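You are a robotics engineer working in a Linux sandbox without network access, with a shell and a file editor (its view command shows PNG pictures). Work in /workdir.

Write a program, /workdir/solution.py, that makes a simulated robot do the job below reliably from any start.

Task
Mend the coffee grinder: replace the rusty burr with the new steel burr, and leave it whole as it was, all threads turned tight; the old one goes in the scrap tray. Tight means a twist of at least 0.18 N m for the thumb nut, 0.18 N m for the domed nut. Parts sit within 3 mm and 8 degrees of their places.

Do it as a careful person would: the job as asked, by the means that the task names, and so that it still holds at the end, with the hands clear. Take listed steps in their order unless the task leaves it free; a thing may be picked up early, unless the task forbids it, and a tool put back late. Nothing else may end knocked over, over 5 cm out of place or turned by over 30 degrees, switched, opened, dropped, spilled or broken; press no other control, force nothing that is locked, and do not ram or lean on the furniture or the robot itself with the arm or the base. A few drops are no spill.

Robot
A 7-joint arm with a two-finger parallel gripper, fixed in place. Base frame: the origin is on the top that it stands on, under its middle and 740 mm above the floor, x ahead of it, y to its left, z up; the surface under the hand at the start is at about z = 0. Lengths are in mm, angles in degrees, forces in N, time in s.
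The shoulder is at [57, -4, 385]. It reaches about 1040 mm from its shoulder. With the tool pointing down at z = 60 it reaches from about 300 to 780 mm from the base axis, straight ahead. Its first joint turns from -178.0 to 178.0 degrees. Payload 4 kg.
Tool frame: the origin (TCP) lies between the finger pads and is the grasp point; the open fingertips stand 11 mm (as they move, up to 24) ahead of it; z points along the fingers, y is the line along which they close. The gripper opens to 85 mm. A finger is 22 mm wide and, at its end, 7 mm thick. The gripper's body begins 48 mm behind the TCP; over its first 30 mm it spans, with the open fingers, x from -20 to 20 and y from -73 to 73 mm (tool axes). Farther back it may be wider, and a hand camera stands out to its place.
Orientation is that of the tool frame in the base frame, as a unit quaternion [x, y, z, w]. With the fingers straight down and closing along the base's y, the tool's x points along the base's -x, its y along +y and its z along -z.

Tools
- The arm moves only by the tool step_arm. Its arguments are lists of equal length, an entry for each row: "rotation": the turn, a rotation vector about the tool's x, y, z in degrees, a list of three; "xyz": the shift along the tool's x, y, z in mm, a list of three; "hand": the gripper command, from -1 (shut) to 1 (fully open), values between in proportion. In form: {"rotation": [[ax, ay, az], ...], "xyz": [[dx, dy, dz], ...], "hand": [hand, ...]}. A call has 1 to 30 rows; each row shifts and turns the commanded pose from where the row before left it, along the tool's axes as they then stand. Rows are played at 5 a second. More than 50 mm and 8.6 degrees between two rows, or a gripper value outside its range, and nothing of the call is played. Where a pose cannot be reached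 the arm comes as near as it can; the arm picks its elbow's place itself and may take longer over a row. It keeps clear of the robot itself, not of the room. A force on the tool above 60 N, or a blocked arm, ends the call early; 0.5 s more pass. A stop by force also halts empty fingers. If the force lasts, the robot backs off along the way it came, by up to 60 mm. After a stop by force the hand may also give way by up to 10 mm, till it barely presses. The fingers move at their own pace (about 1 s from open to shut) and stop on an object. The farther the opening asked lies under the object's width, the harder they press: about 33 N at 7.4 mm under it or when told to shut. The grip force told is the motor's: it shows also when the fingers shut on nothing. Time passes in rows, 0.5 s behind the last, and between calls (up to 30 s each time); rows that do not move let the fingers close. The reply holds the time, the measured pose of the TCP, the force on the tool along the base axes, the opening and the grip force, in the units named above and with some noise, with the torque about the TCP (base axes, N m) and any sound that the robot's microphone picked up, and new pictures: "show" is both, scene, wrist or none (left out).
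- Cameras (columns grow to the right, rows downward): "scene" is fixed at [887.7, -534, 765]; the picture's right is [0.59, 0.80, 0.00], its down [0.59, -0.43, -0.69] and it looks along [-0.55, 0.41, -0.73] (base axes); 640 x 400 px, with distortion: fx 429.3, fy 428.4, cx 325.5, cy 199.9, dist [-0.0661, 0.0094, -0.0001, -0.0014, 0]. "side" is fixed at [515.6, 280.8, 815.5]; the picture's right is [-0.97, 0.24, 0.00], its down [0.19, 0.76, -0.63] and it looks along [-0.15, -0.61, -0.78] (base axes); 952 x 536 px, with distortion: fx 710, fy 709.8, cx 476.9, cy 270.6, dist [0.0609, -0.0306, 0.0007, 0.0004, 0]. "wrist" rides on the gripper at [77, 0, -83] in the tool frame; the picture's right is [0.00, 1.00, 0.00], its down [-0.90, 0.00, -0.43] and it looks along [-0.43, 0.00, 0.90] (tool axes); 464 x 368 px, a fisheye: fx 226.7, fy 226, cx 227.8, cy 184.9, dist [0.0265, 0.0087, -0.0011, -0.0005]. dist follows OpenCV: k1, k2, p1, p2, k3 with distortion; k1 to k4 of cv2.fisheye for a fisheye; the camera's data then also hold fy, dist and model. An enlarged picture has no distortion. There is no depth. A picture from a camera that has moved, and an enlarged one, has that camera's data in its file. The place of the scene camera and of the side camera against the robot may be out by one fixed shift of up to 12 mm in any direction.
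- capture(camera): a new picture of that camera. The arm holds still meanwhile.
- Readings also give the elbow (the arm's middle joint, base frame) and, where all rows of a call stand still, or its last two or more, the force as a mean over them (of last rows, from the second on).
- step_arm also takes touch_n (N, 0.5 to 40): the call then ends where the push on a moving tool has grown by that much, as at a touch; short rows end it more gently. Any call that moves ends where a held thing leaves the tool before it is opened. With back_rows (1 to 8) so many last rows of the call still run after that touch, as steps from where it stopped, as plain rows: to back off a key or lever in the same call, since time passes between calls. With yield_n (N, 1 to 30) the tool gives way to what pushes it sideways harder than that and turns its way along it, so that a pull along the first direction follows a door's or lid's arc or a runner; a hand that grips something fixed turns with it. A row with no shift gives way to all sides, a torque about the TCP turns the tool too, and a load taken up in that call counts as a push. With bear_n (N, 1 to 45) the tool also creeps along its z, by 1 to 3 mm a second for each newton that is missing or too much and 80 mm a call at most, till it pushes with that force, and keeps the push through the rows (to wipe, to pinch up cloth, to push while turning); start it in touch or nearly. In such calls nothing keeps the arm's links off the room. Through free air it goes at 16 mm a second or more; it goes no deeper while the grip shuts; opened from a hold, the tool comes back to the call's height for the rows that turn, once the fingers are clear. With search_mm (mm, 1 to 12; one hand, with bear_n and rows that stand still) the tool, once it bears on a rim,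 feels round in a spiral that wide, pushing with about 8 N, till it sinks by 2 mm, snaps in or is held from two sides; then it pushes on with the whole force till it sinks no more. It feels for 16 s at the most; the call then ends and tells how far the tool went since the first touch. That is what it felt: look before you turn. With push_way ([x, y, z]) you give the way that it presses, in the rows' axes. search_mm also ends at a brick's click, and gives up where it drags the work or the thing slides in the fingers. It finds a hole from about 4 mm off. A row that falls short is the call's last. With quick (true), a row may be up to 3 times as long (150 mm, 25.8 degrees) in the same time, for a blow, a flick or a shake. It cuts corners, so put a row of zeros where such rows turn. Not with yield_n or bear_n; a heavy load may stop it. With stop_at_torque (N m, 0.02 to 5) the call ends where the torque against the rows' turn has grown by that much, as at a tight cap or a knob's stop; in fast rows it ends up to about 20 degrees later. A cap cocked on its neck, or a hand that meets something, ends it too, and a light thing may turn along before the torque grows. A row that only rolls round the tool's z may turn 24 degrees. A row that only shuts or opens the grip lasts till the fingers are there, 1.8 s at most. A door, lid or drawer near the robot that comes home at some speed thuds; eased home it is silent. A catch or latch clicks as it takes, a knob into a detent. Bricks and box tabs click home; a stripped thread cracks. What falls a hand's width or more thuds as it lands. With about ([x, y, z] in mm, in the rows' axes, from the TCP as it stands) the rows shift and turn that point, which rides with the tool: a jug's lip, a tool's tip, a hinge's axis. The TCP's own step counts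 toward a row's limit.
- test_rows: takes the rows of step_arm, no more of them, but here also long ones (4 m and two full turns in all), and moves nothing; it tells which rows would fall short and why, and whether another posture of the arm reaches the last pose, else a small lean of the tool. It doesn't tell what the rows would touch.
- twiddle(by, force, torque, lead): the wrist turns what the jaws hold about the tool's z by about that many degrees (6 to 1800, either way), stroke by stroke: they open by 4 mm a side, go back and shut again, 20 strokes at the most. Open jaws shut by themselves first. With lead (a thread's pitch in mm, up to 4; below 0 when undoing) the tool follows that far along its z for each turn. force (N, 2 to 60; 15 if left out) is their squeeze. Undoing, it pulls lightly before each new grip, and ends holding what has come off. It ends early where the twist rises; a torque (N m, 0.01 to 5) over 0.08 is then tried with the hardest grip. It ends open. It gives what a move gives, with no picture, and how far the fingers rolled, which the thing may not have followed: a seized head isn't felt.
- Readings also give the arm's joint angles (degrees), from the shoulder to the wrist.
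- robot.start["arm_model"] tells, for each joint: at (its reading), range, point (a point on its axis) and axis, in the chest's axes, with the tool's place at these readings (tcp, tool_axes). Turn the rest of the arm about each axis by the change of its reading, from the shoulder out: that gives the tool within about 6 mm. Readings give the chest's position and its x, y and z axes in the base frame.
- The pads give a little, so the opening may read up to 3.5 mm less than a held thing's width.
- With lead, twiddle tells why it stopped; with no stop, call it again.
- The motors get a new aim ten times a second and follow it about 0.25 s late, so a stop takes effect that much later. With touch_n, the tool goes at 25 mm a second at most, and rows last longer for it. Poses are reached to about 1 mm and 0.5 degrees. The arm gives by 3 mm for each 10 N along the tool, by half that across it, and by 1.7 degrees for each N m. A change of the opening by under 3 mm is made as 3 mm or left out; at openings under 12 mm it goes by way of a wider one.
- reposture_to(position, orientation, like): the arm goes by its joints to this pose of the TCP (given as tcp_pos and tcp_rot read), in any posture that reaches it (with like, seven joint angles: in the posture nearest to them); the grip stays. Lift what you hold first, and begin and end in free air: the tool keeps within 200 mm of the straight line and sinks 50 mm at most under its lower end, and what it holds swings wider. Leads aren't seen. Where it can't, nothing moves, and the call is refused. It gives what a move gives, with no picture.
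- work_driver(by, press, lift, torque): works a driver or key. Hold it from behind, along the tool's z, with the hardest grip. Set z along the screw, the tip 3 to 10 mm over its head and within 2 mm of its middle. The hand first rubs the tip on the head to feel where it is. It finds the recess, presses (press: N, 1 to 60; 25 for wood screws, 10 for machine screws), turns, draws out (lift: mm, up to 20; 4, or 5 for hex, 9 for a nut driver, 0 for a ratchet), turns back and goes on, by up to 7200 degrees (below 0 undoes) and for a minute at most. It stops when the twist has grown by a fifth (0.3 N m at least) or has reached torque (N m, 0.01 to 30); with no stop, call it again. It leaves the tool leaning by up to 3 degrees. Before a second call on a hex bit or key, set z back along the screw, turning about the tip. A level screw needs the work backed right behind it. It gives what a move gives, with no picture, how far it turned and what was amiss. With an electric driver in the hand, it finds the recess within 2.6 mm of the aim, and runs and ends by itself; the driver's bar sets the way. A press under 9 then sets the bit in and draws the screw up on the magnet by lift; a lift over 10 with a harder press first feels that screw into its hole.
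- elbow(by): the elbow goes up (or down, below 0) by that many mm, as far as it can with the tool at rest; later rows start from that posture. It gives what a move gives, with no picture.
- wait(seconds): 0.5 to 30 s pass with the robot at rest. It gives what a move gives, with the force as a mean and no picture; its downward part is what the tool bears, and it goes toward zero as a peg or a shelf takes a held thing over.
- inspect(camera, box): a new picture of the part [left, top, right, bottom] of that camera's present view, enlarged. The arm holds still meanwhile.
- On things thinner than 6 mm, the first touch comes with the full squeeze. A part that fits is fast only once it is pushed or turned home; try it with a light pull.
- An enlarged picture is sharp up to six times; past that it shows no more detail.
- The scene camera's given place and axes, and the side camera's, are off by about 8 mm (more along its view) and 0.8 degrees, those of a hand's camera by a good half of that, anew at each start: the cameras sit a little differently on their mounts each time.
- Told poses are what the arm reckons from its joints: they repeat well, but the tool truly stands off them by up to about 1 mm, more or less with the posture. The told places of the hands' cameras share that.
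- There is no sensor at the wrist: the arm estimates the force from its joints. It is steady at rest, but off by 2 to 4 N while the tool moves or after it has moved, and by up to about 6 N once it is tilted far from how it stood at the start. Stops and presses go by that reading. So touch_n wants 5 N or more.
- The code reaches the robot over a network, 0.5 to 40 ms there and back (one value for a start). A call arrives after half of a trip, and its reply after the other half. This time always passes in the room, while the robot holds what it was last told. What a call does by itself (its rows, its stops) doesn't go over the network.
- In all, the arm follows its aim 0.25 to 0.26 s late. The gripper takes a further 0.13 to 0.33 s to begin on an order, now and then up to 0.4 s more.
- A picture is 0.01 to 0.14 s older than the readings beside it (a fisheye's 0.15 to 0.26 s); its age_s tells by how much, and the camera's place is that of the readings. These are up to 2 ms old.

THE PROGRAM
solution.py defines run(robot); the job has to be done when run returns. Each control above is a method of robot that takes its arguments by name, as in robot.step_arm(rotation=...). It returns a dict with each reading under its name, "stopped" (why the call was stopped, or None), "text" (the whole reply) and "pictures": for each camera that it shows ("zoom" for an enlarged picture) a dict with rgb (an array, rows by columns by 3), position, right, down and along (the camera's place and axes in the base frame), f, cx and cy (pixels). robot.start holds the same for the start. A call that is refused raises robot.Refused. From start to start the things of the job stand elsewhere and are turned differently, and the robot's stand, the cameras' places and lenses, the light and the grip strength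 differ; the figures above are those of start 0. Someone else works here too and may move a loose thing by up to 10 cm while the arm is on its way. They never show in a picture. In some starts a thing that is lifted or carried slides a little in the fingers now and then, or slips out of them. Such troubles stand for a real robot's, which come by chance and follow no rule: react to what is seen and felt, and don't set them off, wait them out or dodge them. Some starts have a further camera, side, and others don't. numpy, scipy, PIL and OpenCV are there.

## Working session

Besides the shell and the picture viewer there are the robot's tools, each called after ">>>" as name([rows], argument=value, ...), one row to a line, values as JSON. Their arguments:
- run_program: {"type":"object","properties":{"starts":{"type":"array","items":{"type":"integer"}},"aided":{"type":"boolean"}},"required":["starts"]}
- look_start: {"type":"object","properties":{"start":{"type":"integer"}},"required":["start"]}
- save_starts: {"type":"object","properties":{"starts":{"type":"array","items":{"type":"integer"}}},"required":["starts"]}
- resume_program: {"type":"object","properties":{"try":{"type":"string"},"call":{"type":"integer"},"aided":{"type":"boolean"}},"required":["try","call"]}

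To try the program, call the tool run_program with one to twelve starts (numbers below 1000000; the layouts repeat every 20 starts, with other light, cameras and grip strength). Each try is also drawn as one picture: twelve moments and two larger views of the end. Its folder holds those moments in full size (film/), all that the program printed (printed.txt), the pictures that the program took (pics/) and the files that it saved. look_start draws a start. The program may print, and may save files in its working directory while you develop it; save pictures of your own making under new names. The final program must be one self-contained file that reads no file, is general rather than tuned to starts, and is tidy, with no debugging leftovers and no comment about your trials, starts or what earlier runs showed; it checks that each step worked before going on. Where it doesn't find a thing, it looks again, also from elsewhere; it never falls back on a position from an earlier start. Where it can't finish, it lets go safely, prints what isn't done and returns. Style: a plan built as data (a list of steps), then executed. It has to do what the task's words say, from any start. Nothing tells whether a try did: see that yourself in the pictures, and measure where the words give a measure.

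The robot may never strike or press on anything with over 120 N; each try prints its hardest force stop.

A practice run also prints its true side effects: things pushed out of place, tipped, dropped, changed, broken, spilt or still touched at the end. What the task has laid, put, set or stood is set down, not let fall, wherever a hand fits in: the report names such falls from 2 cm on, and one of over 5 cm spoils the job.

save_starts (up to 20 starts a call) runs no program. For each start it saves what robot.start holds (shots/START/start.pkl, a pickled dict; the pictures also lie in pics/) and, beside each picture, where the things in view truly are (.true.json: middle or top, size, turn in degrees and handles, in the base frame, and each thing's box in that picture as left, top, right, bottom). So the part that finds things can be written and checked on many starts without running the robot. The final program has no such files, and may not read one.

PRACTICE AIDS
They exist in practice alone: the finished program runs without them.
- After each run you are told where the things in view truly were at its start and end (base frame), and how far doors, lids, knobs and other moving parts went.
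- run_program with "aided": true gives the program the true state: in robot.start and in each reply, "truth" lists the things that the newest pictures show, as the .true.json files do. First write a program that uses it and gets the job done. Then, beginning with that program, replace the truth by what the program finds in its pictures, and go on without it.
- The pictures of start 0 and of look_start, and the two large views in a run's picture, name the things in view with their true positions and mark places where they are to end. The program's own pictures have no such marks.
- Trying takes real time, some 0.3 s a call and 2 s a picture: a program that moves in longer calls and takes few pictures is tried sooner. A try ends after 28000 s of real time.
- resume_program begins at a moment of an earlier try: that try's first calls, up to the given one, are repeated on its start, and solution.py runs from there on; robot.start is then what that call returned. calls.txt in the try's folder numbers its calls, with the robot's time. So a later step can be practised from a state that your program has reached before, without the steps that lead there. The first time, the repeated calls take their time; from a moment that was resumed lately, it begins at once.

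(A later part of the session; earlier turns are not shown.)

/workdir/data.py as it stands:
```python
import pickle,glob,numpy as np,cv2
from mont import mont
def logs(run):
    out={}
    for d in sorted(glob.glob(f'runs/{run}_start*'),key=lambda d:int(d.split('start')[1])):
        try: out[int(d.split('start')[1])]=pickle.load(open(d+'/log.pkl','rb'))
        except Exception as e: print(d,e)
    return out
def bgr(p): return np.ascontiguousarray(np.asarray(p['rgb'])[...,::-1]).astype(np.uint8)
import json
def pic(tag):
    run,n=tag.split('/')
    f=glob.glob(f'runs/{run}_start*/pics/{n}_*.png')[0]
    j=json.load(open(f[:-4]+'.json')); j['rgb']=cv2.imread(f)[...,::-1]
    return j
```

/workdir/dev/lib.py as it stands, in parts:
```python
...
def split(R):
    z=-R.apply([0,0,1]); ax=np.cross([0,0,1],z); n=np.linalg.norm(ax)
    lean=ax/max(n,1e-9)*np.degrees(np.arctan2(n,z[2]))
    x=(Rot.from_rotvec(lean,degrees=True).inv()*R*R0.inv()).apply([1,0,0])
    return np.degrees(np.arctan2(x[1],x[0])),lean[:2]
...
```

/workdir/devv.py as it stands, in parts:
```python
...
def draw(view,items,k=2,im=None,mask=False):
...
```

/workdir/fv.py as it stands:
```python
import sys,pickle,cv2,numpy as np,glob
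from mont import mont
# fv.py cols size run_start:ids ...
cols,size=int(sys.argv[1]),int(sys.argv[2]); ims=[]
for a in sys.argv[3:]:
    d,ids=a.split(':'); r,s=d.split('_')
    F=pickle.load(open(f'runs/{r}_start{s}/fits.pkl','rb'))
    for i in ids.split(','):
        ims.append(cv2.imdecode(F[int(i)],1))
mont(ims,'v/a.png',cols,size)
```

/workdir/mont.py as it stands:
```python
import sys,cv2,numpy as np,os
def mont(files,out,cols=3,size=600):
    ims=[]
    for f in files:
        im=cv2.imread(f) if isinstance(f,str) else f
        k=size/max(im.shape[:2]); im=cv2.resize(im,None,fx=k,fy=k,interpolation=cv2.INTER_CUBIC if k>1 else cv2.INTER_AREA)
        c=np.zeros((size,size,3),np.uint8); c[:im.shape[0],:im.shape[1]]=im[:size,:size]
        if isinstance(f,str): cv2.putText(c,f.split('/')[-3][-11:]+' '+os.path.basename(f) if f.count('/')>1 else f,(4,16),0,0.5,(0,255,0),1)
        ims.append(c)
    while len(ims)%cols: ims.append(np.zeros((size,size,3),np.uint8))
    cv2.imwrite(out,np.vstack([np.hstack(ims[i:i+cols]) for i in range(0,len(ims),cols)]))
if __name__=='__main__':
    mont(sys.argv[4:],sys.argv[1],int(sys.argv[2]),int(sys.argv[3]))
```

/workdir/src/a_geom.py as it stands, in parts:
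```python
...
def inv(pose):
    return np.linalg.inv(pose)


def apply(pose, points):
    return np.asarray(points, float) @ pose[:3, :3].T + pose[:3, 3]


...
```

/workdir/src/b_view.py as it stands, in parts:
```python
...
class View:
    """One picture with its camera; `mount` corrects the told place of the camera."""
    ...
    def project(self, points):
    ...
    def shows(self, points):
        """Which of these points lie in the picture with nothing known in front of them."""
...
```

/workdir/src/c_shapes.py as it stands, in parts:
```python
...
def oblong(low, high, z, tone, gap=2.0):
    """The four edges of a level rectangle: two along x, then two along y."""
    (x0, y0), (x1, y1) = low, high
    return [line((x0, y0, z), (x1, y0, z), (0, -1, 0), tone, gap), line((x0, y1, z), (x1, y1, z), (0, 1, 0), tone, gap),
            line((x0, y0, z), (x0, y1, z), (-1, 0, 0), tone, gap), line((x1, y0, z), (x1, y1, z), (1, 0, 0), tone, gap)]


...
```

View /workdir/v/a.png

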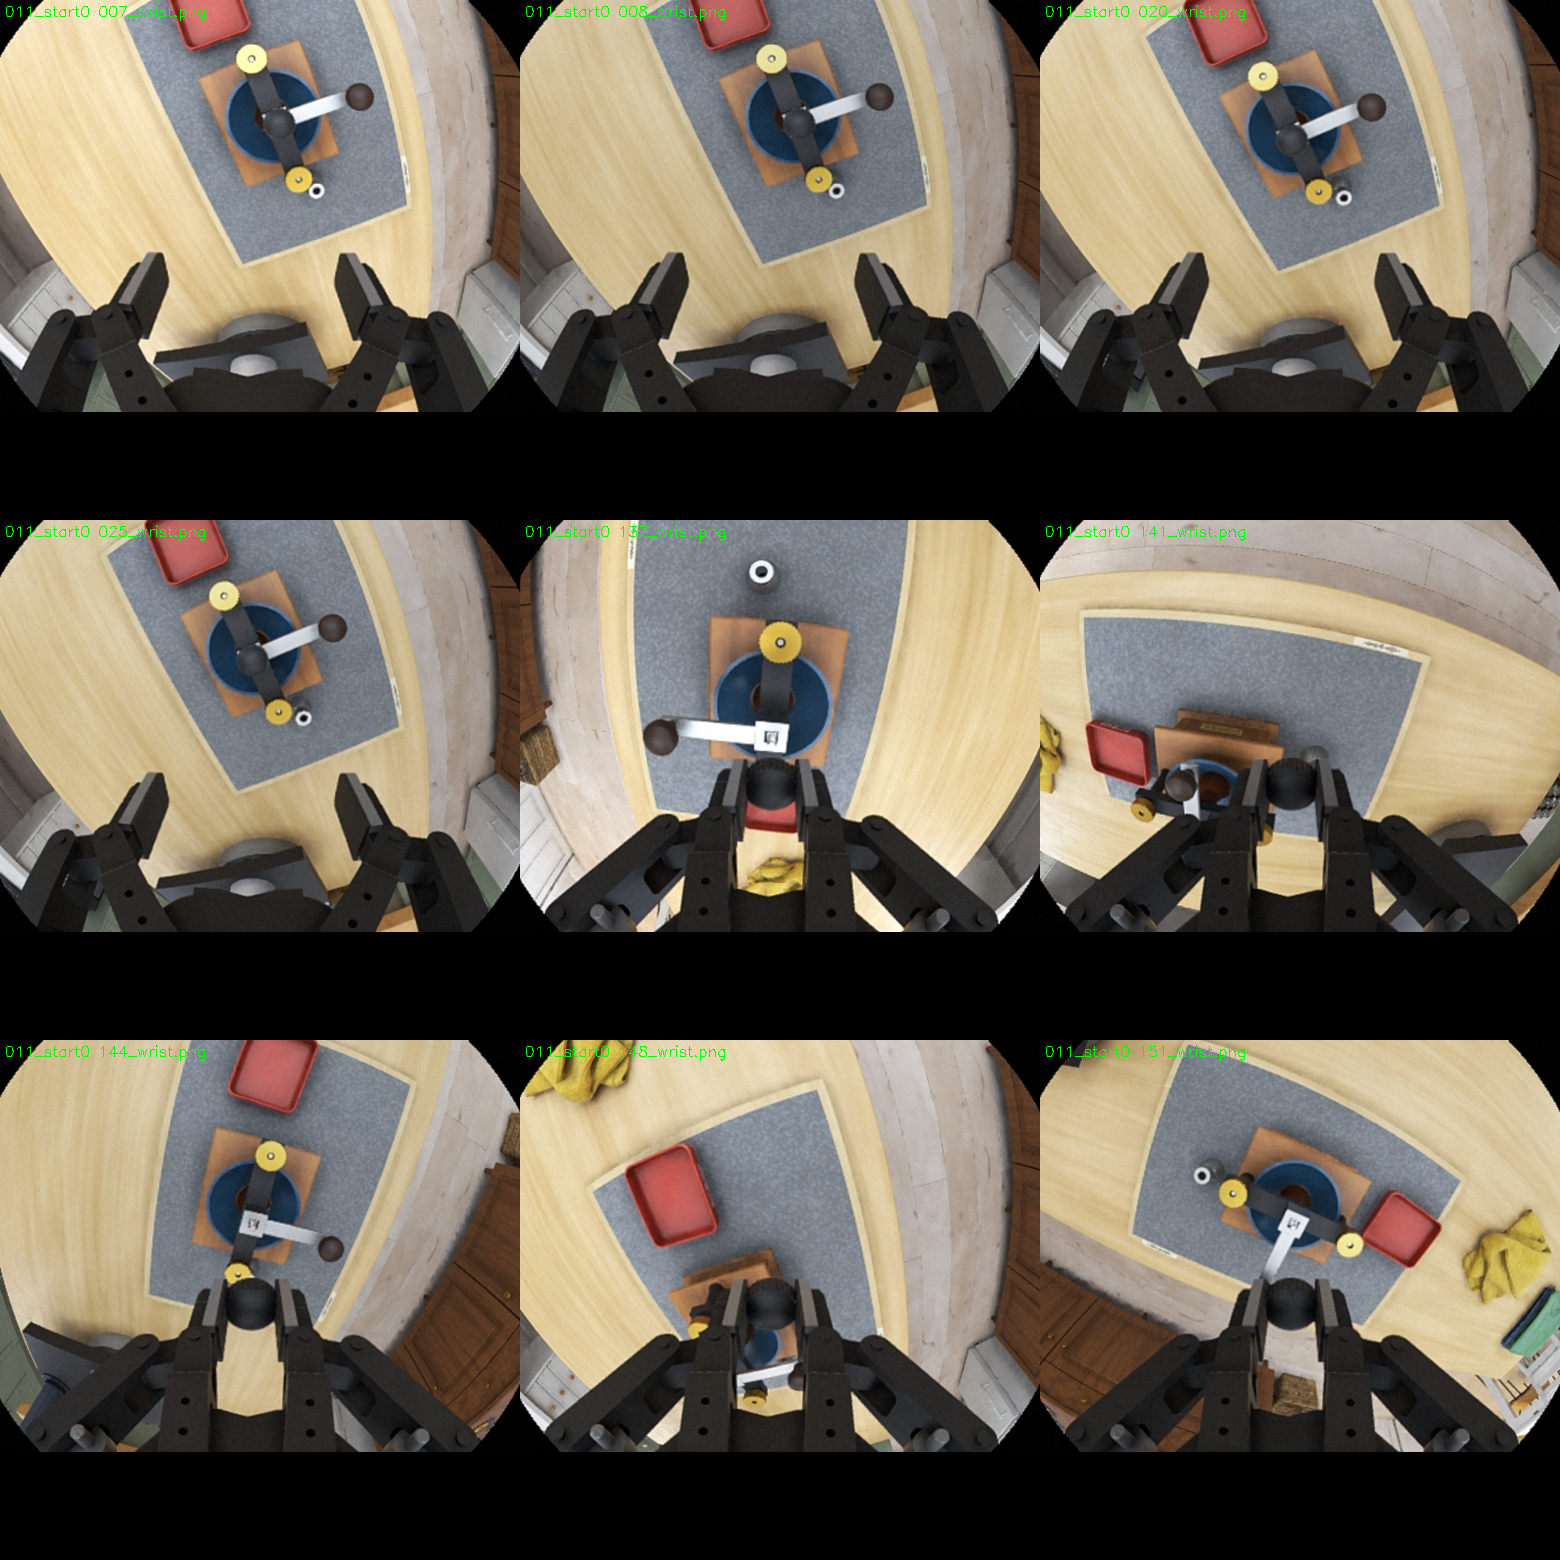

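```bash
cd /workdir && sed -n '/== take_off second thumb/,/== take_off bridge/p' runs/011_start5/log.txt | grep -v "rest<" | cut -c1-250 | awk 'NR<32 || NR>62'
```

```text
== take_off second thumb nut call 263
264 t=413.2 go<rise<travel n=5  p=[564.6,463.5,204.2] h=0.0 l=[0.2,-0.0] F=[0.1,0.8,-1.1] T=-0.02 o=37.9 q=45.3,-27.8 
265 t=416.3 go<travel<reach_mounted n=13  p=[444.3,417.1,204.6] h=-102.9 l=[-0.3,-0.4] F=[0.4,-1.2,0.2] T=-0.02 o=37.9 q=64.7,-114.7 
266 t=418.5 travel<reach_mounted<unscrew elbow {'by': 200} p=[444.9,417.0,204.5] h=-102.7 l=[-0.4,-0.3] F=[1.3,-2.2,0.1] T=-0.08 o=37.9 q=22.4,-137.0 ['out of reach,approached as far as the arm can: row 1']
267 t=419.4 grip<reach_mounted<unscrew n=2  p=[444.8,416.9,204.2] h=-102.7 l=[-0.4,-0.3] F=[1.2,-2.2,0.1] T=-0.07 o=37.9 q=22.5,-136.9 
   fit#108 see_grinder<locate_grinder<reach_mounted grinder v=1 q=0.93 x=[-0.12,0.42,-0.44,0.1] at=[444.45,478.87,-0.21] yaw=90.5 tilt=0.0 
270 t=421.2 go<reach_mounted<unscrew n=1  p=[445.2,416.9,182.8] h=-102.8 l=[0.3,0.1] F=[1.6,-0.4,-0.2] T=0.07 o=37.9 q=21.6,-135.8 
   fit#109 see_grinder<reach_mounted<unscrew grinder v=1 q=0.83 x=[0.2,-0.18,-0.05,0.02] at=[444.63,479.07,-0.26] yaw=90.6 tilt=0.0 
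273 t=424.2 reach_down<reach_mounted<unscrew n=7 {'touch_n': 9} p=[444.9,416.9,150.1] h=-102.8 l=[0.2,0.1] F=[0.4,-0.7,0.4] T=0.07 o=37.9 q=20.8,-134.9 
274 t=425.1 grip<round_nut<unscrew n=2  p=[444.9,417.0,150.6] h=-102.8 l=[0.2,0.1] F=[0.3,-0.7,0.4] T=0.07 o=37.9 q=20.8,-134.9 
   fit#110 see_grinder<round_nut<unscrew grinder v=1 q=0.81 x=[-1.14,-0.14,0.45,-0.08] at=[444.79,477.94,0.18] yaw=90.5 tilt=0.0 
   fit#111 see_mounted<round_nut<unscrew thumb_nut v=1 q=0.46 x=[0.02,0.13,2.04] at=[445.17,415.96,127.22] yaw=90.5 tilt=0.0 
278 t=427.0 go<settle<round_nut n=1  p=[445.6,415.4,153.8] h=-102.8 l=[-0.2,0.3] F=[-0.5,0.2,-0.2] T=-0.08 o=37.9 q=21.1,-135.2 
279 t=427.7 go<settle<round_nut n=1  p=[445.7,415.6,153.8] h=-102.7 l=[-0.2,0.3] F=[-0.5,0.2,-0.3] T=-0.07 o=37.9 q=21.1,-135.2 
280 t=428.4 go<settle<round_nut n=1  p=[445.2,416.0,153.2] h=-102.8 l=[0.1,-0.3] F=[1.1,-0.8,1.4] T=-0.03 o=37.9 q=21.1,-135.2 
281 t=429.9 grip<unscrew<lift_off n=2  p=[444.7,416.1,153.4] h=-102.8 l=[0.1,-0.2] F=[0.9,-1.0,1.2] T=-0.02 o=25.9 q=21.1,-135.2 
282 t=434.9 roll<unscrew<lift_off n=13  p=[444.2,416.8,154.3] h=-162.4 l=[0.1,-0.1] F=[-3.3,-1.1,-1.2] T=-0.1 o=25.7 q=-68.7,109.6 
283 t=436.3 grip<round_nut<unscrew n=2  p=[445.1,416.4,154.5] h=-162.9 l=[0.1,-0.2] F=[1.7,-1.1,-0.5] T=-0.03 o=37.7 q=-68.5,109.3 
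284 t=441.0 roll<round_nut<unscrew n=13  p=[445.4,416.5,154.7] h=-103.0 l=[0.1,-0.3] F=[1.0,-1.5,1.3] T=-0.03 o=37.7 q=55.5,-115.5 
   fit#112 see_grinder<round_nut<unscrew grinder v=1 q=0.82 x=[-0.38,-0.02,-0.03,0.11] at=[444.81,477.55,0.15] yaw=90.6 tilt=0.0 
   fit#113 see_mounted<round_nut<unscrew thumb_nut v=1 q=0.50 x=[0.02,0.11,0.36] at=[445.33,415.57,127.55] yaw=90.6 tilt=0.0 
288 t=442.9 go<settle<round_nut n=1  p=[444.9,415.3,153.4] h=-102.7 l=[-0.0,-0.2] F=[0.6,-1.3,0.3] T=-0.07 o=37.7 q=55.2,-115.1 
289 t=443.6 go<settle<round_nut n=1  p=[445.0,415.3,153.4] h=-102.7 l=[-0.0,-0.2] F=[0.6,-1.3,0.3] T=-0.07 o=37.7 q=55.3,-115.1 
290 t=444.3 go<settle<round_nut n=1  p=[446.6,415.9,153.9] h=-103.0 l=[0.1,0.1] F=[-0.5,-0.8,0.6] T=0.03 o=37.7 q=55.2,-115.4 
291 t=445.0 go<settle<round_nut n=1  p=[444.9,415.1,153.9] h=-103.0 l=[0.1,0.1] F=[1.4,-1.1,-0.2] T=-0.16 o=37.7 q=55.2,-115.3 
292 t=445.7 go<settle<round_nut n=1  p=[445.0,415.2,154.1] h=-103.0 l=[0.1,0.1] F=[1.4,-1.1,-0.2] T=-0.15 o=37.7 q=55.2,-115.3 
293 t=447.4 grip<unscrew<lift_off n=2  p=[444.9,416.2,154.2] h=-103.0 l=[0.0,0.2] F=[-0.4,-0.5,2.5] T=-0.15 o=25.7 q=55.1,-115.5 
294 t=452.2 roll<unscrew<lift_off n=13  p=[445.2,416.1,155.1] h=-162.9 l=[0.1,-0.2] F=[-1.2,2.7,-1.3] T=0.05 o=25.7 q=-66.0,110.3 
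295 t=453.5 grip<round_nut<unscrew n=2  p=[445.3,415.9,155.0] h=-162.8 l=[0.0,-0.2] F=[1.4,-1.8,1.0] T=0.06 o=38.4 q=-65.8,110.4 
296 t=458.3 roll<round_nut<unscrew n=13  p=[445.4,416.1,155.6] h=-103.2 l=[-0.0,-0.2] F=[1.8,-1.4,-1.1] T=0.02 o=38.4 q=52.3,-117.3 
   fit#114 see_grinder<round_nut<unscrew grinder v=1 q=0.81 x=[-0.73,-0.12,-0.09,0.44] at=[444.94,476.82,0.06] yaw=91.0 tilt=0.0 
333 t=510.6 go<settle<round_nut n=1  p=[446.9,413.8,157.3] h=-103.3 l=[-0.1,0.1] F=[-0.3,-1.2,-0.5] T=-0.06 o=38.4 q=64.6,-111.4 
334 t=512.1 grip<unscrew<lift_off n=2  p=[446.4,413.9,157.3] h=-103.2 l=[-0.1,0.1] F=[-1.6,-0.9,0.8] T=0.03 o=25.2 q=64.6,-111.4 
335 t=516.9 roll<unscrew<lift_off n=13  p=[446.4,414.5,158.3] h=-162.9 l=[0.2,0.1] F=[-1.7,1.0,-0.7] T=0.0 o=24.7 q=-57.4,114.7 
336 t=518.2 grip<round_nut<unscrew n=2  p=[447.7,413.3,158.7] h=-162.9 l=[0.2,0.1] F=[-0.6,-1.7,1.5] T=0.02 o=37.9 q=-57.2,114.9 
337 t=522.9 roll<round_nut<unscrew n=13  p=[447.2,414.1,158.7] h=-103.4 l=[-0.0,-0.2] F=[1.4,-2.0,-1.2] T=0.01 o=37.9 q=60.1,-113.7 
   fit#122 see_grinder<round_nut<unscrew grinder v=1 q=0.80 x=[0.7,0.03,-0.39,0.3] at=[445.4,476.21,-0.41] yaw=91.9 tilt=0.0 
   fit#123 see_mounted<round_nut<unscrew thumb_nut v=1 q=0.71 x=[0.05,0.06,-0.29] at=[447.44,414.29,130.07] yaw=91.9 tilt=0.0 
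341 t=524.8 go<settle<round_nut n=1  p=[447.3,413.5,155.8] h=-103.2 l=[-0.1,0.1] F=[0.4,-1.8,0.8] T=-0.07 o=37.9 q=59.8,-113.4 
342 t=525.5 go<settle<round_nut n=1  p=[447.7,414.6,155.8] h=-103.2 l=[-0.1,0.1] F=[0.8,-3.2,-0.4] T=-0.12 o=37.9 q=59.7,-113.5 
343 t=527.0 grip<unscrew<lift_off n=2  p=[447.3,414.8,155.7] h=-103.2 l=[-0.1,0.1] F=[-1.1,-2.4,0.6] T=-0.08 o=25.9 q=59.7,-113.5 
344 t=531.7 roll<unscrew<lift_off n=13  p=[447.9,414.3,156.5] h=-162.9 l=[0.1,-0.1] F=[-1.5,0.1,-2.7] T=-0.06 o=25.7 q=-63.2,111.9 
345 t=533.2 grip<round_nut<unscrew n=2  p=[447.8,414.4,157.5] h=-162.9 l=[0.1,-0.1] F=[1.6,-0.6,-0.7] T=-0.07 o=37.7 q=-63.2,112.0 
346 t=538.0 roll<round_nut<unscrew n=13  p=[447.4,414.5,158.2] h=-103.4 l=[0.2,-0.0] F=[0.9,-0.6,0.7] T=-0.03 o=37.7 q=64.8,-111.3 
   fit#124 see_grinder<round_nut<unscrew grinder v=1 q=0.77 x=[-0.21,-0.22,0.11,0.14] at=[445.63,476.0,-0.3] yaw=92.1 tilt=0.0 
   fit#125 see_mounted<round_nut<unscrew thumb_nut v=1 q=0.72 x=[0.07,0.09,0.76] at=[447.8,414.12,130.94] yaw=92.1 tilt=0.0 
350 t=540.6 grip<unscrew<lift_off n=2  p=[447.7,414.3,157.5] h=-103.1 l=[0.3,0.1] F=[-0.1,0.3,2.0] T=-0.03 o=25.7 q=64.6,-111.1 
351 t=545.4 roll<unscrew<lift_off n=13  p=[447.9,414.4,159.0] h=-163.2 l=[0.1,0.1] F=[2.4,-2.5,-0.1] T=-0.03 o=25.7 q=-57.2,114.7 
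352 t=546.7 grip<round_nut<unscrew n=2  p=[447.7,414.5,159.0] h=-163.3 l=[0.1,0.1] F=[1.4,-1.5,0.2] T=-0.1 o=38.4 q=-57.1,114.6 
353 t=551.4 roll<round_nut<unscrew n=13  p=[447.4,414.8,159.3] h=-102.9 l=[0.2,-0.0] F=[0.5,-0.9,-0.4] T=-0.01 o=38.4 q=59.9,-113.3 
   fit#126 see_grinder<round_nut<unscrew grinder v=1 q=0.76 x=[-0.06,-0.15,-0.08,0.02] at=[445.78,475.94,-0.38] yaw=92.1 tilt=0.0 
   fit#127 see_mounted<round_nut<unscrew thumb_nut v=1 q=0.74 x=[0.05,0.12,0.12] at=[447.94,414.03,130.98] yaw=92.1 tilt=0.0 
357 t=553.3 go<settle<round_nut n=1  p=[448.7,413.5,156.6] h=-102.9 l=[0.0,0.2] F=[0.8,-1.1,0.8] T=0.09 o=38.4 q=59.5,-113.1 
358 t=554.0 go<settle<round_nut n=1  p=[447.5,413.6,157.5] h=-102.9 l=[-0.0,0.0] F=[1.4,-0.7,0.2] T=0.16 o=38.4 q=59.6,-113.2 
359 t=554.7 go<settle<round_nut n=1  p=[447.7,414.7,157.7] h=-103.4 l=[-0.0,0.0] F=[1.6,-0.6,0.1] T=0.1 o=38.4 q=59.7,-113.8 
360 t=555.4 go<settle<round_nut n=1  p=[448.8,414.3,156.3] h=-103.4 l=[0.0,0.2] F=[-0.1,-1.7,-0.5] T=0.1 o=38.4 q=59.6,-113.7 
361 t=556.1 go<settle<round_nut n=1  p=[447.5,413.8,157.3] h=-102.9 l=[-0.1,-0.4] F=[-0.2,-0.7,-0.7] T=-0.03 o=38.4 q=59.7,-113.3 
362 t=557.7 grip<unscrew<lift_off n=2  p=[447.8,414.1,157.6] h=-102.9 l=[-0.0,-0.2] F=[-1.9,-0.7,0.7] T=-0.02 o=24.7 q=59.6,-113.3 
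363 t=562.4 roll<unscrew<lift_off n=13  p=[447.9,414.0,158.8] h=-162.8 l=[-0.0,0.1] F=[-2.1,2.3,-0.6] T=-0.01 o=24.7 q=-63.4,112.3 
364 t=563.7 grip<round_nut<unscrew n=2  p=[448.1,413.8,158.4] h=-163.2 l=[-0.0,0.1] F=[-0.8,-0.1,0.1] T=-0.11 o=37.9 q=-63.1,111.9 
365 t=568.6 roll<round_nut<unscrew n=13  p=[448.1,414.1,158.1] h=-103.2 l=[-0.3,-0.1] F=[1.6,0.2,-0.4] T=0.05 o=37.9 q=64.6,-111.9 
   fit#128 see_grinder<round_nut<unscrew grinder v=1 q=0.77 x=[0.15,0.2,-0.2,0.0] at=[445.58,476.09,-0.58] yaw=92.1 tilt=0.0 
   fit#129 see_mounted<round_nut<unscrew thumb_nut v=1 q=0.69 x=[0.07,0.05,-0.27] at=[447.8,414.2,130.51] yaw=92.1 tilt=0.0 
369 t=570.4 go<settle<round_nut n=1  p=[447.4,414.0,156.9] h=-103.1 l=[0.2,-0.3] F=[1.1,-1.8,-0.1] T=0.05 o=37.9 q=64.3,-111.2 
370 t=571.9 grip<unscrew<lift_off n=2  p=[447.9,414.0,156.9] h=-103.1 l=[0.2,-0.3] F=[1.3,-0.9,-0.1] T=-0.03 o=25.9 q=64.3,-111.2 
371 t=572.8 grip<close_on<lift_off n=2  p=[447.8,414.0,156.9] h=-103.1 l=[0.2,-0.3] F=[1.2,-0.9,0.0] T=-0.01 o=25.9 q=64.3,-111.2 
372 t=574.5 lift_off<take_off<g n=6 {'touch_n': 12} p=[448.2,414.0,176.5] h=-103.1 l=[0.2,-0.3] F=[0.9,0.8,-1.3] T=-0.17 o=25.9 q=65.0,-112.1 
373 t=575.5 go<rise<park n=2  p=[448.0,414.7,208.6] h=-103.1 l=[0.2,-0.3] F=[0.2,-1.4,-1.4] T=-0.04 o=25.9 q=66.1,-113.8 
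376 t=582.7 go<travel<park n=13  p=[595.7,295.7,208.1] h=-0.2 l=[-0.2,0.5] F=[0.8,-1.6,-0.8] T=-0.08 o=25.9 q=44.9,-6.7 
379 t=589.7 go<travel<park n=12  p=[445.6,475.4,281.0] h=90.8 l=[-0.1,0.2] F=[-0.3,-1.9,-0.7] T=0.05 o=25.9 q=27.2,51.8 
382 t=596.8 go<travel<park n=12  p=[595.7,311.2,208.2] h=0.0 l=[-0.0,-0.1] F=[-0.6,-1.0,0.1] T=-0.06 o=25.9 q=44.6,-8.2 
385 t=606.0 go<travel<park n=24  p=[445.6,476.3,280.9] h=-169.1 l=[-0.0,0.0] F=[0.5,-0.3,-0.1] T=-0.04 o=25.9 q=4.2,141.9 
388 t=615.6 go<travel<park n=24  p=[595.9,296.2,207.5] h=0.1 l=[0.1,0.2] F=[0.9,-0.6,0.7] T=-0.02 o=25.9 q=45.9,-5.6 
391 t=621.3 go<travel<park n=6  p=[446.3,476.0,281.2] h=-8.9 l=[-0.1,0.0] F=[0.5,-1.7,1.3] T=0.04 o=25.9 q=49.2,-39.0 
!! Trouble('there is no free place for the second thumb nut') park < take_off < g
== take_off second thumb nut call 391
394 t=627.2 go<travel<park n=6  p=[596.1,296.2,207.7] h=-0.1 l=[0.1,0.7] F=[0.9,-0.4,0.6] T=-0.02 o=25.9 q=45.5,-6.1 
397 t=634.1 go<travel<park n=12  p=[445.0,476.4,279.1] h=91.2 l=[-0.2,0.1] F=[2.1,-2.3,-0.5] T=-0.06 o=25.9 q=29.0,52.9 
400 t=641.2 go<travel<park n=12  p=[595.1,311.3,208.4] h=0.2 l=[0.1,0.2] F=[0.4,0.2,-1.2] T=0.04 o=24.7 q=46.0,-7.3 
403 t=650.3 go<travel<park n=24  p=[446.7,476.0,280.5] h=-169.4 l=[-0.1,-0.1] F=[0.4,-0.3,-0.5] T=-0.11 o=24.7 q=6.1,142.4 
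406 t=659.6 go<travel<park n=24  p=[595.8,296.5,209.1] h=0.2 l=[-0.0,0.2] F=[1.6,-1.3,1.0] T=0.08 o=21.6 q=46.3,-5.5 
!! Trouble('the second thumb nut slipped out of the fingers') check_hold < call < rest < shoot < felt_test < park < take_off < g
408 t=662.1 grip<recover n=2  p=[595.8,296.4,207.9] h=0.2 l=[-0.0,0.2] F=[1.1,-1.3,0.0] T=-0.02 o=37.9 q=46.3,-5.5 
== take_off second thumb nut call 408
== take_off bridge call 408
```

```bash
cd /workdir && for s in 1 3 5 11; do echo == $s; grep -E "^==|see_grinder<round_nut|see_mounted" runs/011_start$s/log.txt | sed -E 's/.*(grinder|_nut) v=1 (q=[0-9.]+).*at=(\S+) (yaw=\S+).*/\2\3\4/' | sed -E 's/yaw=//' | paste -s -d' ' | sed 's/==/\n==/g' | cut -c1-900; done
```

```text
== 1

== survey call 0 
== take_off domed nut call 23 q=0.97[682.01,-52.74,-0.36]135.1 q=0.62[681.99,-52.73,149.44]135.1 q=0.97[682.2,-52.88,-0.14]135.0 q=0.63[682.2,-52.89,150.48]135.0 q=0.97[682.09,-52.96,-0.07]135.0 q=0.60[682.08,-52.94,151.35]135.0 q=0.97[682.18,-52.99,-0.2]135.1 q=0.61[682.18,-52.97,152.03]135.1 q=0.98[682.05,-53.13,-0.17]135.1 q=0.63[682.04,-53.08,153.02]135.1 q=0.97[682.07,-53.12,-0.09]135.1 q=0.65[682.06,-53.09,153.94]135.1 q=0.97[681.84,-53.06,-0.27]135.1 q=0.62[681.83,-53.0,154.44]135.1 q=0.97[681.99,-52.89,-0.3]135.1 q=0.67[681.98,-52.84,155.28]135.1 q=0.97[681.96,-53.31,-0.19]135.1 q=0.65[682.03,-53.45,155.66]135.1 q=0.96[681.99,-53.25,-0.44]135.1 q=0.68[681.97,-53.17,155.52]135.1 
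== take_off crank call 139 
== take_off first thumb nut call 169 q=0.93[681.88,-52.89,-0.07]135.3 q=0.72[637.92,-9.28,124.99]135.3 q=0.91[681.93,-53.0,-0.04]135.2 q=0.70[637.97,-9.26,125.68]135.2 q=0.89[681.67,-53.17,-0.1]135.2 q=0.74[637.7,-9.47,126.54]135.2 q=0.95[681.6,-53.16,-0.03]135.4 q=0.74[637.5,-9.52,127.31]135.4 q=0.92[681.25,-53.34,-0.14]135.6 q=0.77[636.94,-9.9,128.15]135.6 q=0.93[680.93,-53.23,-0.12]135.6 q=0.77[636.67,-9.82,128.96]135.6 q=0.93[680.95,-53.4,-0.11]135.8 q=0.77[636.52,-10.13,129.81]135.8 q=0.93[680.97,-53.16,-0.06]135.8 q=0.74[636.5,-9.88,130.89]135.8 q=0.95[680.99,-53.51,-0.05]135.8 q=0.74[636.51,-10.21,131.09]135.8 q=0.94[680.77,-53.2,0.16]136.0 q=0.74[636.2,-10.11,130.89]136.0 
== take_off second thumb nut call 278 q=0.90[681.09,-53.62,-0.31]135.6 q=0.75[725.39,-96.9,124.86]135.6 q=0.90[680.89,-53.75,-0.32]135.6 q=0.69[725.24,-97.1,125.83]135.6 q=0.90[680.83,-53.68,-0.29]135.6 q=0.68[725.17,-96.96,126.48]135.6 q=0.90[680.83,-53.9,-0.11]135.6 q=0.71[725.19,-97.28,127.67]135.6 q=0.90[680.87,-53.89,-0.18]135.6 q=0.70[725.19,-97.26,128.32]135.6 q=0.89[680.78,-53.81,-0.01]135.5 q=0.71[725.11,-97.26,129.43]135.5 q=0.89[680.69,-53.86,-0.33]135.5 q=0.71[724.98,-97.33,129.91]135.5 q=0.90[680.73,-53.97,-0.17]135.5 q=0.70[725.01,-97.41,130.93]135.5 q=0.89[680.72,-53.84,-0.23]135.5 q=0.76[725.03,-97.36,130.56]135.5 q=0.89[680.75,-53.93,-0.21]135.5 q=0.70[725.0,-97.4,131.13]135.5 
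== take_off second thumb nut call 393 
== take_off second thumb nut call 411 
== take_off second thumb nut call 429
== 3

== survey call 0 
== take_off domed nut call 27 q=0.96[444.86,380.39,-0.46]89.9 q=0.50[444.83,380.42,149.43]89.9 q=0.96[444.86,380.73,-0.02]90.0 q=0.45[444.92,380.68,150.66]90.0 q=0.96[444.92,380.75,0.03]90.0 q=0.40[444.91,380.74,151.66]90.0 q=0.96[445.12,380.57,0.19]90.0 q=0.46[445.1,380.56,152.65]90.0 q=0.97[444.97,380.54,-0.01]90.0 q=0.46[444.98,380.55,153.16]90.0 q=0.97[444.76,380.82,0.1]90.0 q=0.47[444.69,380.85,154.18]90.0 q=0.97[444.76,380.89,0.11]90.0 q=0.49[444.76,380.89,154.98]90.0 q=0.97[444.62,380.69,0.05]90.0 q=0.58[444.62,380.71,155.85]90.0 q=0.97[444.71,380.86,-0.01]90.0 q=0.49[444.72,380.83,156.19]90.0 q=0.97[445.01,380.99,-0.01]90.0 q=0.53[445.02,381.01,156.05]90.0 
== take_off domed nut call 132 
== take_off domed nut call 150 
== take_off crank call 176 
== take_off first thumb nut call 209 q=0.98[444.56,380.67,-0.11]90.0 q=0.83[444.6,442.73,125.05]90.0 q=0.97[444.75,380.89,0.0]90.0 q=0.80[444.7,442.97,126.04]90.0 q=0.97[444.63,380.81,-0.1]90.0 q=0.84[444.58,442.9,126.79]90.0 q=0.97[444.66,380.87,-0.05]90.0 q=0.81[444.61,442.94,127.68]90.0 q=0.96[444.51,381.02,-0.09]90.1 q=0.79[444.37,443.11,128.36]90.1 q=0.96[444.5,381.24,0.0]90.1 q=0.83[444.36,443.34,129.31]90.1 q=0.96[444.4,381.21,-0.06]90.1 q=0.85[444.32,443.29,130.11]90.1 q=0.97[444.58,381.25,-0.05]90.1 q=0.86[444.41,443.35,130.99]90.1 q=0.96[444.41,381.48,-0.14]90.3 q=0.76[444.22,443.52,131.28]90.3 q=0.96[444.71,381.65,-0.11]90.3 q=0.84[444.28,443.66,131.58]90.3 
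== take_off second thumb nut call 322 q=0.90[444.77,381.07,0.2]90.2 q=0.71[445.01,319.09,125.48]90.2 q=0.90[444.24,380.9,0.15]90.0 q=0.74[444.22,318.98,126.26]90.0 q=0.92[443.79,380.63,0.26]89.5 q=0.75[443.3,318.67,127.15]89.5 q=0.92[444.0,380.86,0.34]89.5 q=0.74[443.44,318.96,128.11]89.5 q=0.92[443.67,380.61,0.29]89.3 q=0.73[442.97,318.69,128.82]89.3 q=0.92[443.71,380.51,0.38]89.4 q=0.74[443.12,318.57,129.9]89.4 q=0.91[443.57,380.72,0.39]89.5 q=0.77[442.98,318.79,130.79]89.5 q=0.92[443.48,380.39,0.1]89.3 q=0.74[442.68,318.51,131.3]89.3 q=0.92[443.47,380.35,0.13]89.2 q=0.77[442.57,318.4,131.23]89.2 q=0.91[443.48,380.32,0.17]89.2 q=0.78[442.66,318.39,131.21]89.2 
== take_off bridge call 429 
== take_off bridge call 466 
== take_off bridge call 484 
== take_off bridge call 502
== 5

== survey call 0 
== take_off domed nut call 27 q=1.00[445.04,479.65,0.02]90.1 q=0.44[445.02,479.66,150.03]90.1 q=1.00[445.09,479.33,0.04]90.1 q=0.56[445.18,479.3,150.33]90.1 q=0.99[445.25,479.45,-0.01]90.2 q=0.52[445.43,479.41,151.03]90.2 q=1.00[444.92,479.24,-0.14]90.2 q=0.42[444.9,479.24,152.5]90.2 q=1.00[445.08,479.32,-0.06]90.1 q=0.49[445.25,479.29,152.59]90.1 q=1.00[445.08,479.29,-0.22]90.2 q=0.49[445.23,479.27,153.37]90.2 q=0.99[445.02,479.26,-0.05]90.2 q=0.43[444.95,479.28,155.03]90.2 q=1.00[445.17,479.13,0.09]90.2 q=0.45[445.12,479.15,156.04]90.2 q=0.99[445.15,479.02,-0.1]90.2 q=0.61[445.07,479.06,155.87]90.2 q=1.00[445.07,479.0,-0.17]90.2 q=0.48[445.07,479.04,156.63]90.2 
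== take_off crank call 131 
== take_off first thumb nut call 161 q=0.98[445.27,479.35,0.46]90.2 q=0.70[445.01,541.41,125.34]90.2 q=0.98[445.16,479.31,0.37]90.2 q=0.73[444.89,541.35,126.15]90.2 q=0.98[444.89,479.31,0.12]90.2 q=0.73[444.68,541.35,126.47]90.2 q=0.98[444.94,479.25,0.31]90.3 q=0.65[444.53,541.25,128.04]90.3 q=0.98[445.01,479.03,0.32]90.3 q=0.69[444.65,541.05,128.57]90.3 q=0.98[445.09,479.03,0.17]90.3 q=0.73[444.72,541.06,129.38]90.3 q=0.98[445.13,478.91,0.04]90.3 q=0.70[444.77,540.96,130.03]90.3 q=0.98[444.86,479.02,0.2]90.4 q=0.70[444.3,541.02,131.28]90.4 q=0.99[444.98,478.98,0.16]90.4 q=0.74[444.48,541.04,131.03]90.4 q=0.99[444.87,479.0,0.23]90.4 q=0.76[444.43,541.02,131.39]90.4 
== take_off second thumb nut call 263 q=0.81[444.79,477.94,0.18]90.5 q=0.46[445.17,415.96,127.22]90.5 q=0.82[444.81,477.55,0.15]90.6 q=0.50[445.33,415.57,127.55]90.6 q=0.81[444.94,476.82,0.06]91.0 q=0.47[445.92,414.86,128.74]91.0 q=0.81[445.39,476.24,-0.1]91.3 q=0.50[446.66,414.28,129.33]91.3 q=0.85[445.18,476.1,0.04]91.4 q=0.53[446.61,414.14,130.19]91.4 q=0.83[445.45,475.51,-0.02]91.6 q=0.51[447.17,413.56,130.75]91.6 q=0.80[445.4,476.21,-0.41]91.9 q=0.71[447.44,414.29,130.07]91.9 q=0.77[445.63,476.0,-0.3]92.1 q=0.72[447.8,414.12,130.94]92.1 q=0.76[445.78,475.94,-0.38]92.1 q=0.74[447.94,414.03,130.98]92.1 q=0.77[445.58,476.09,-0.58]92.1 q=0.69[447.8,414.2,130.51]92.1 
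== take_off second thumb nut call 391 
== take_off second thumb nut call 408 
== take_off bridge call 408 
== take_off bridge call 443 
== take_off bridge call 461 
== take_off bridge call 479
== 11

== survey call 0 
== take_off domed nut call 35 q=0.97[444.69,479.3,-0.26]89.9 q=0.51[444.69,479.28,149.98]89.9 q=0.97[444.67,479.24,-0.19]89.9 q=0.40[444.71,479.23,150.83]89.9 q=0.97[444.64,479.17,-0.24]89.9 q=0.44[444.67,479.15,151.73]89.9 q=0.97[444.48,479.12,-0.23]89.9 q=0.45[444.52,479.11,152.46]89.9 q=0.97[444.67,478.97,-0.11]89.9 q=0.38[444.66,478.98,153.43]89.9 q=0.97[444.29,479.06,-0.13]90.0 q=0.41[444.26,479.07,154.29]90.0 q=0.98[444.5,478.86,-0.19]90.0 q=0.46[444.59,478.85,155.03]90.0 q=0.97[444.38,478.94,-0.08]90.0 q=0.49[444.37,478.95,156.66]90.0 q=0.98[444.47,478.89,-0.21]90.0 q=0.62[444.46,478.92,155.91]90.0 q=0.98[444.34,478.82,-0.1]90.0 q=0.54[444.29,478.84,156.65]90.0 
== take_off crank call 140 
== take_off first thumb nut call 173 q=0.97[444.22,478.85,0.22]90.0 q=0.70[444.23,540.91,125.28]90.0 q=0.97[444.26,478.79,0.25]90.0 q=0.69[444.3,540.85,126.18]90.0 q=0.97[444.32,478.72,0.09]90.0 q=0.59[444.27,540.71,127.29]90.0 q=0.97[444.35,478.84,0.13]90.0 q=0.55[444.36,540.8,128.08]90.0 q=0.97[444.46,478.66,0.06]90.0 q=0.63[444.42,540.65,128.82]90.0 q=0.97[444.28,478.56,0.02]90.0 q=0.66[444.25,540.56,129.66]90.0 q=0.97[443.97,478.57,0.05]90.1 q=0.53[443.87,540.59,130.41]90.1 q=0.97[444.04,478.44,0.02]90.1 q=0.66[443.82,540.46,131.29]90.1 q=0.97[443.87,478.49,0.1]90.3 q=0.62[443.5,540.5,131.55]90.3 q=0.97[444.25,478.67,0.11]90.0 q=0.68[444.26,540.65,131.47]90.0 
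== take_off second thumb nut call 280 q=0.83[444.23,477.75,-0.11]90.0 q=0.58[444.05,415.83,126.22]90.0 q=0.82[444.2,477.15,-0.25]90.1 q=0.49[444.21,415.17,127.0]90.1 q=0.84[444.42,478.48,-0.92]90.2 q=0.63[444.95,416.4,125.98]90.2 q=0.88[443.92,478.25,-1.02]89.8 q=0.75[444.16,416.14,126.83]89.8 q=0.86[443.72,476.12,-0.14]89.6 q=0.55[443.26,414.17,129.45]89.6 q=0.82[443.72,474.82,0.03]89.8 q=0.51[443.5,412.84,131.24]89.8 q=0.82[444.14,475.0,-0.38]90.1 q=0.72[444.26,413.1,130.33]90.1 q=0.78[444.37,474.83,-0.43]90.1 q=0.71[444.49,412.92,131.09]90.1 q=0.79[444.13,474.92,-0.71]90.1 q=0.72[444.39,412.87,130.72]90.1 q=0.80[444.2,475.16,-0.74]90.1 q=0.73[444.49,413.08,130.76]90.1 
== take_off bridge call 391 
== take_off bridge call 426 
== take_off bridge call 444 
== take_off bridge call 462
```

```bash
cd /workdir && python3 fv.py 3 640 011_5:109,110,111,122,123 011_3:100
```

```text
(no output)
```

View /workdir/v/a.png

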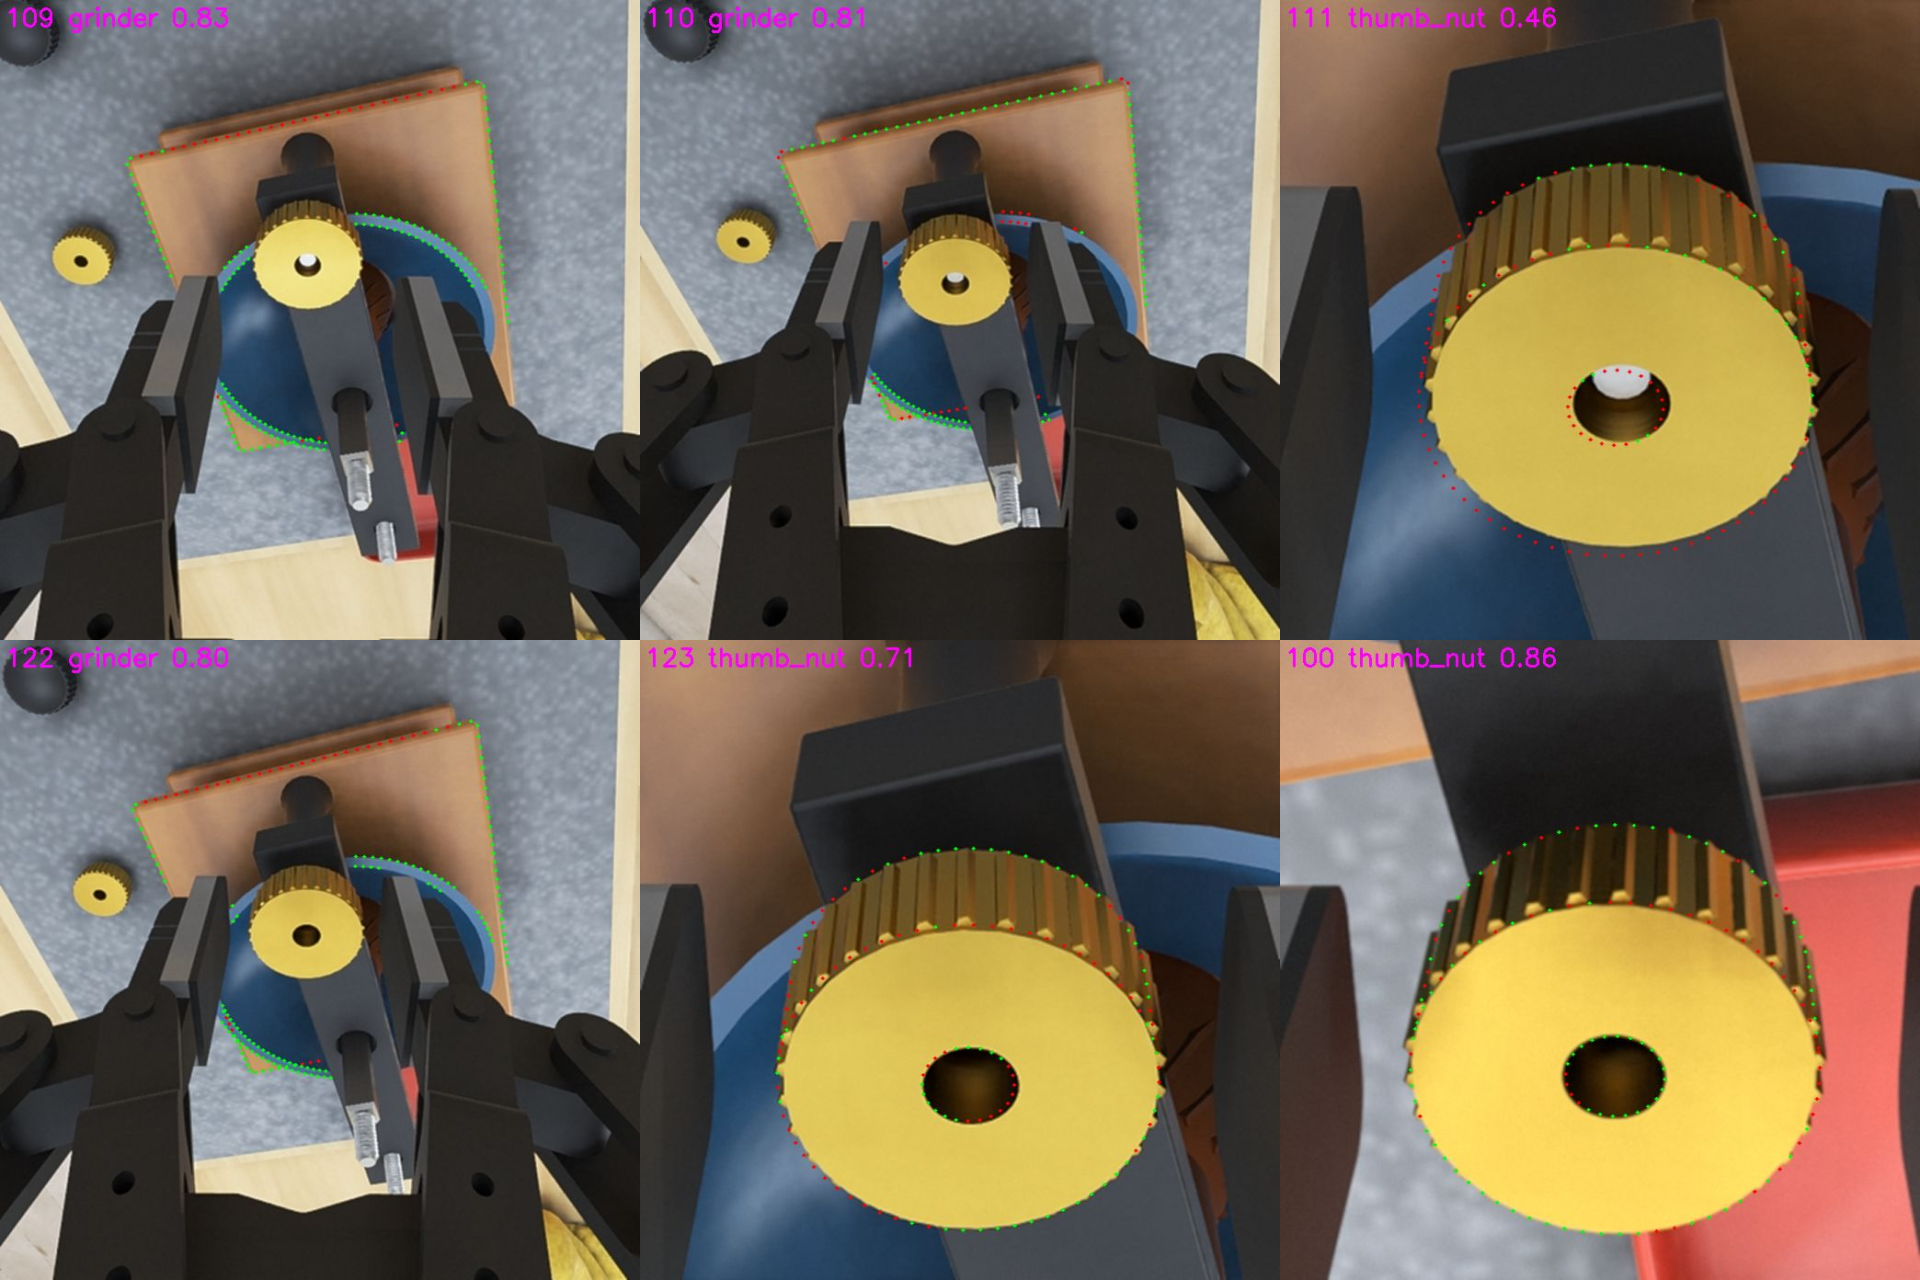

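```bash
cd /workdir && cat >> data.py <<'E'
def rpics(run,s,kind='*'):
    out=[]
    for f in sorted(glob.glob(f'runs/{run}_start{s}/pics/*_{kind}.png'),key=lambda f:int(f.split('/')[-1].split('_')[0])):
        if 'scene' in f or 'side' in f: continue
        j=json.load(open(f[:-4]+'.json')); j['file']=f; j['n']=int(f.split('/')[-1].split('_')[0]); out.append(j)
    return out
def load(j):
    j=dict(j); j['rgb']=cv2.imread(j['file'])[...,::-1]; return j
def states(run,s): return pickle.load(open(f'runs/{run}_start{s}/states.pkl','rb'))
E
cat > t11.py <<'E'
from devv import *
ims=[]
for s in (1,3,5,11):
    S=states('011',s); ks=sorted(S); st=S[ks[2]]; M=np.array(st['mount']); G=np.array(st['things']['grinder']['pose'])
    P=rpics('011',s,'wrist')
    done=0
    for j in P:
        e=apply(inv(G),j['position'])
        if (abs(e[0])>130 or abs(e[1])>120) and np.hypot(*e[:2])<260 and done<2:
            v=View(load(j),M); c=v.project(apply(G,[0,0,60.]))
            if v.shows(apply(G,[[0,0,60.]]))[0] and c[1]<220:
                print(s,j['n'],e.round())
                def shp(eye): return [*oblong((-75,-64),(75,64),66.5,'any',8),*oblong((-75,-64),(75,64),58.5,'any',8)]
                im=draw(v,[(shp,G)],k=5); x,y=(c*5).astype(int); x=np.clip(x,450,im.shape[1]-450); y=np.clip(y,450,im.shape[0]-450)
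                ims.append(im[y-450:y+450,x-450:x+450]); done+=1
mont(ims[:6],'v/a.png',3,640)
E
python3 t11.py
```

```text
1 154 [  64. -207.  302.]
1 187 [ 172. -179.  272.]
3 0 [-224.    1.  500.]
3 233 [-144.  -37.  272.]
5 179 [-199.  -96.  271.]
5 418 [-140.   15.  292.]
11 192 [-217. -110.  270.]
11 423 [-141.   16.  291.]
```

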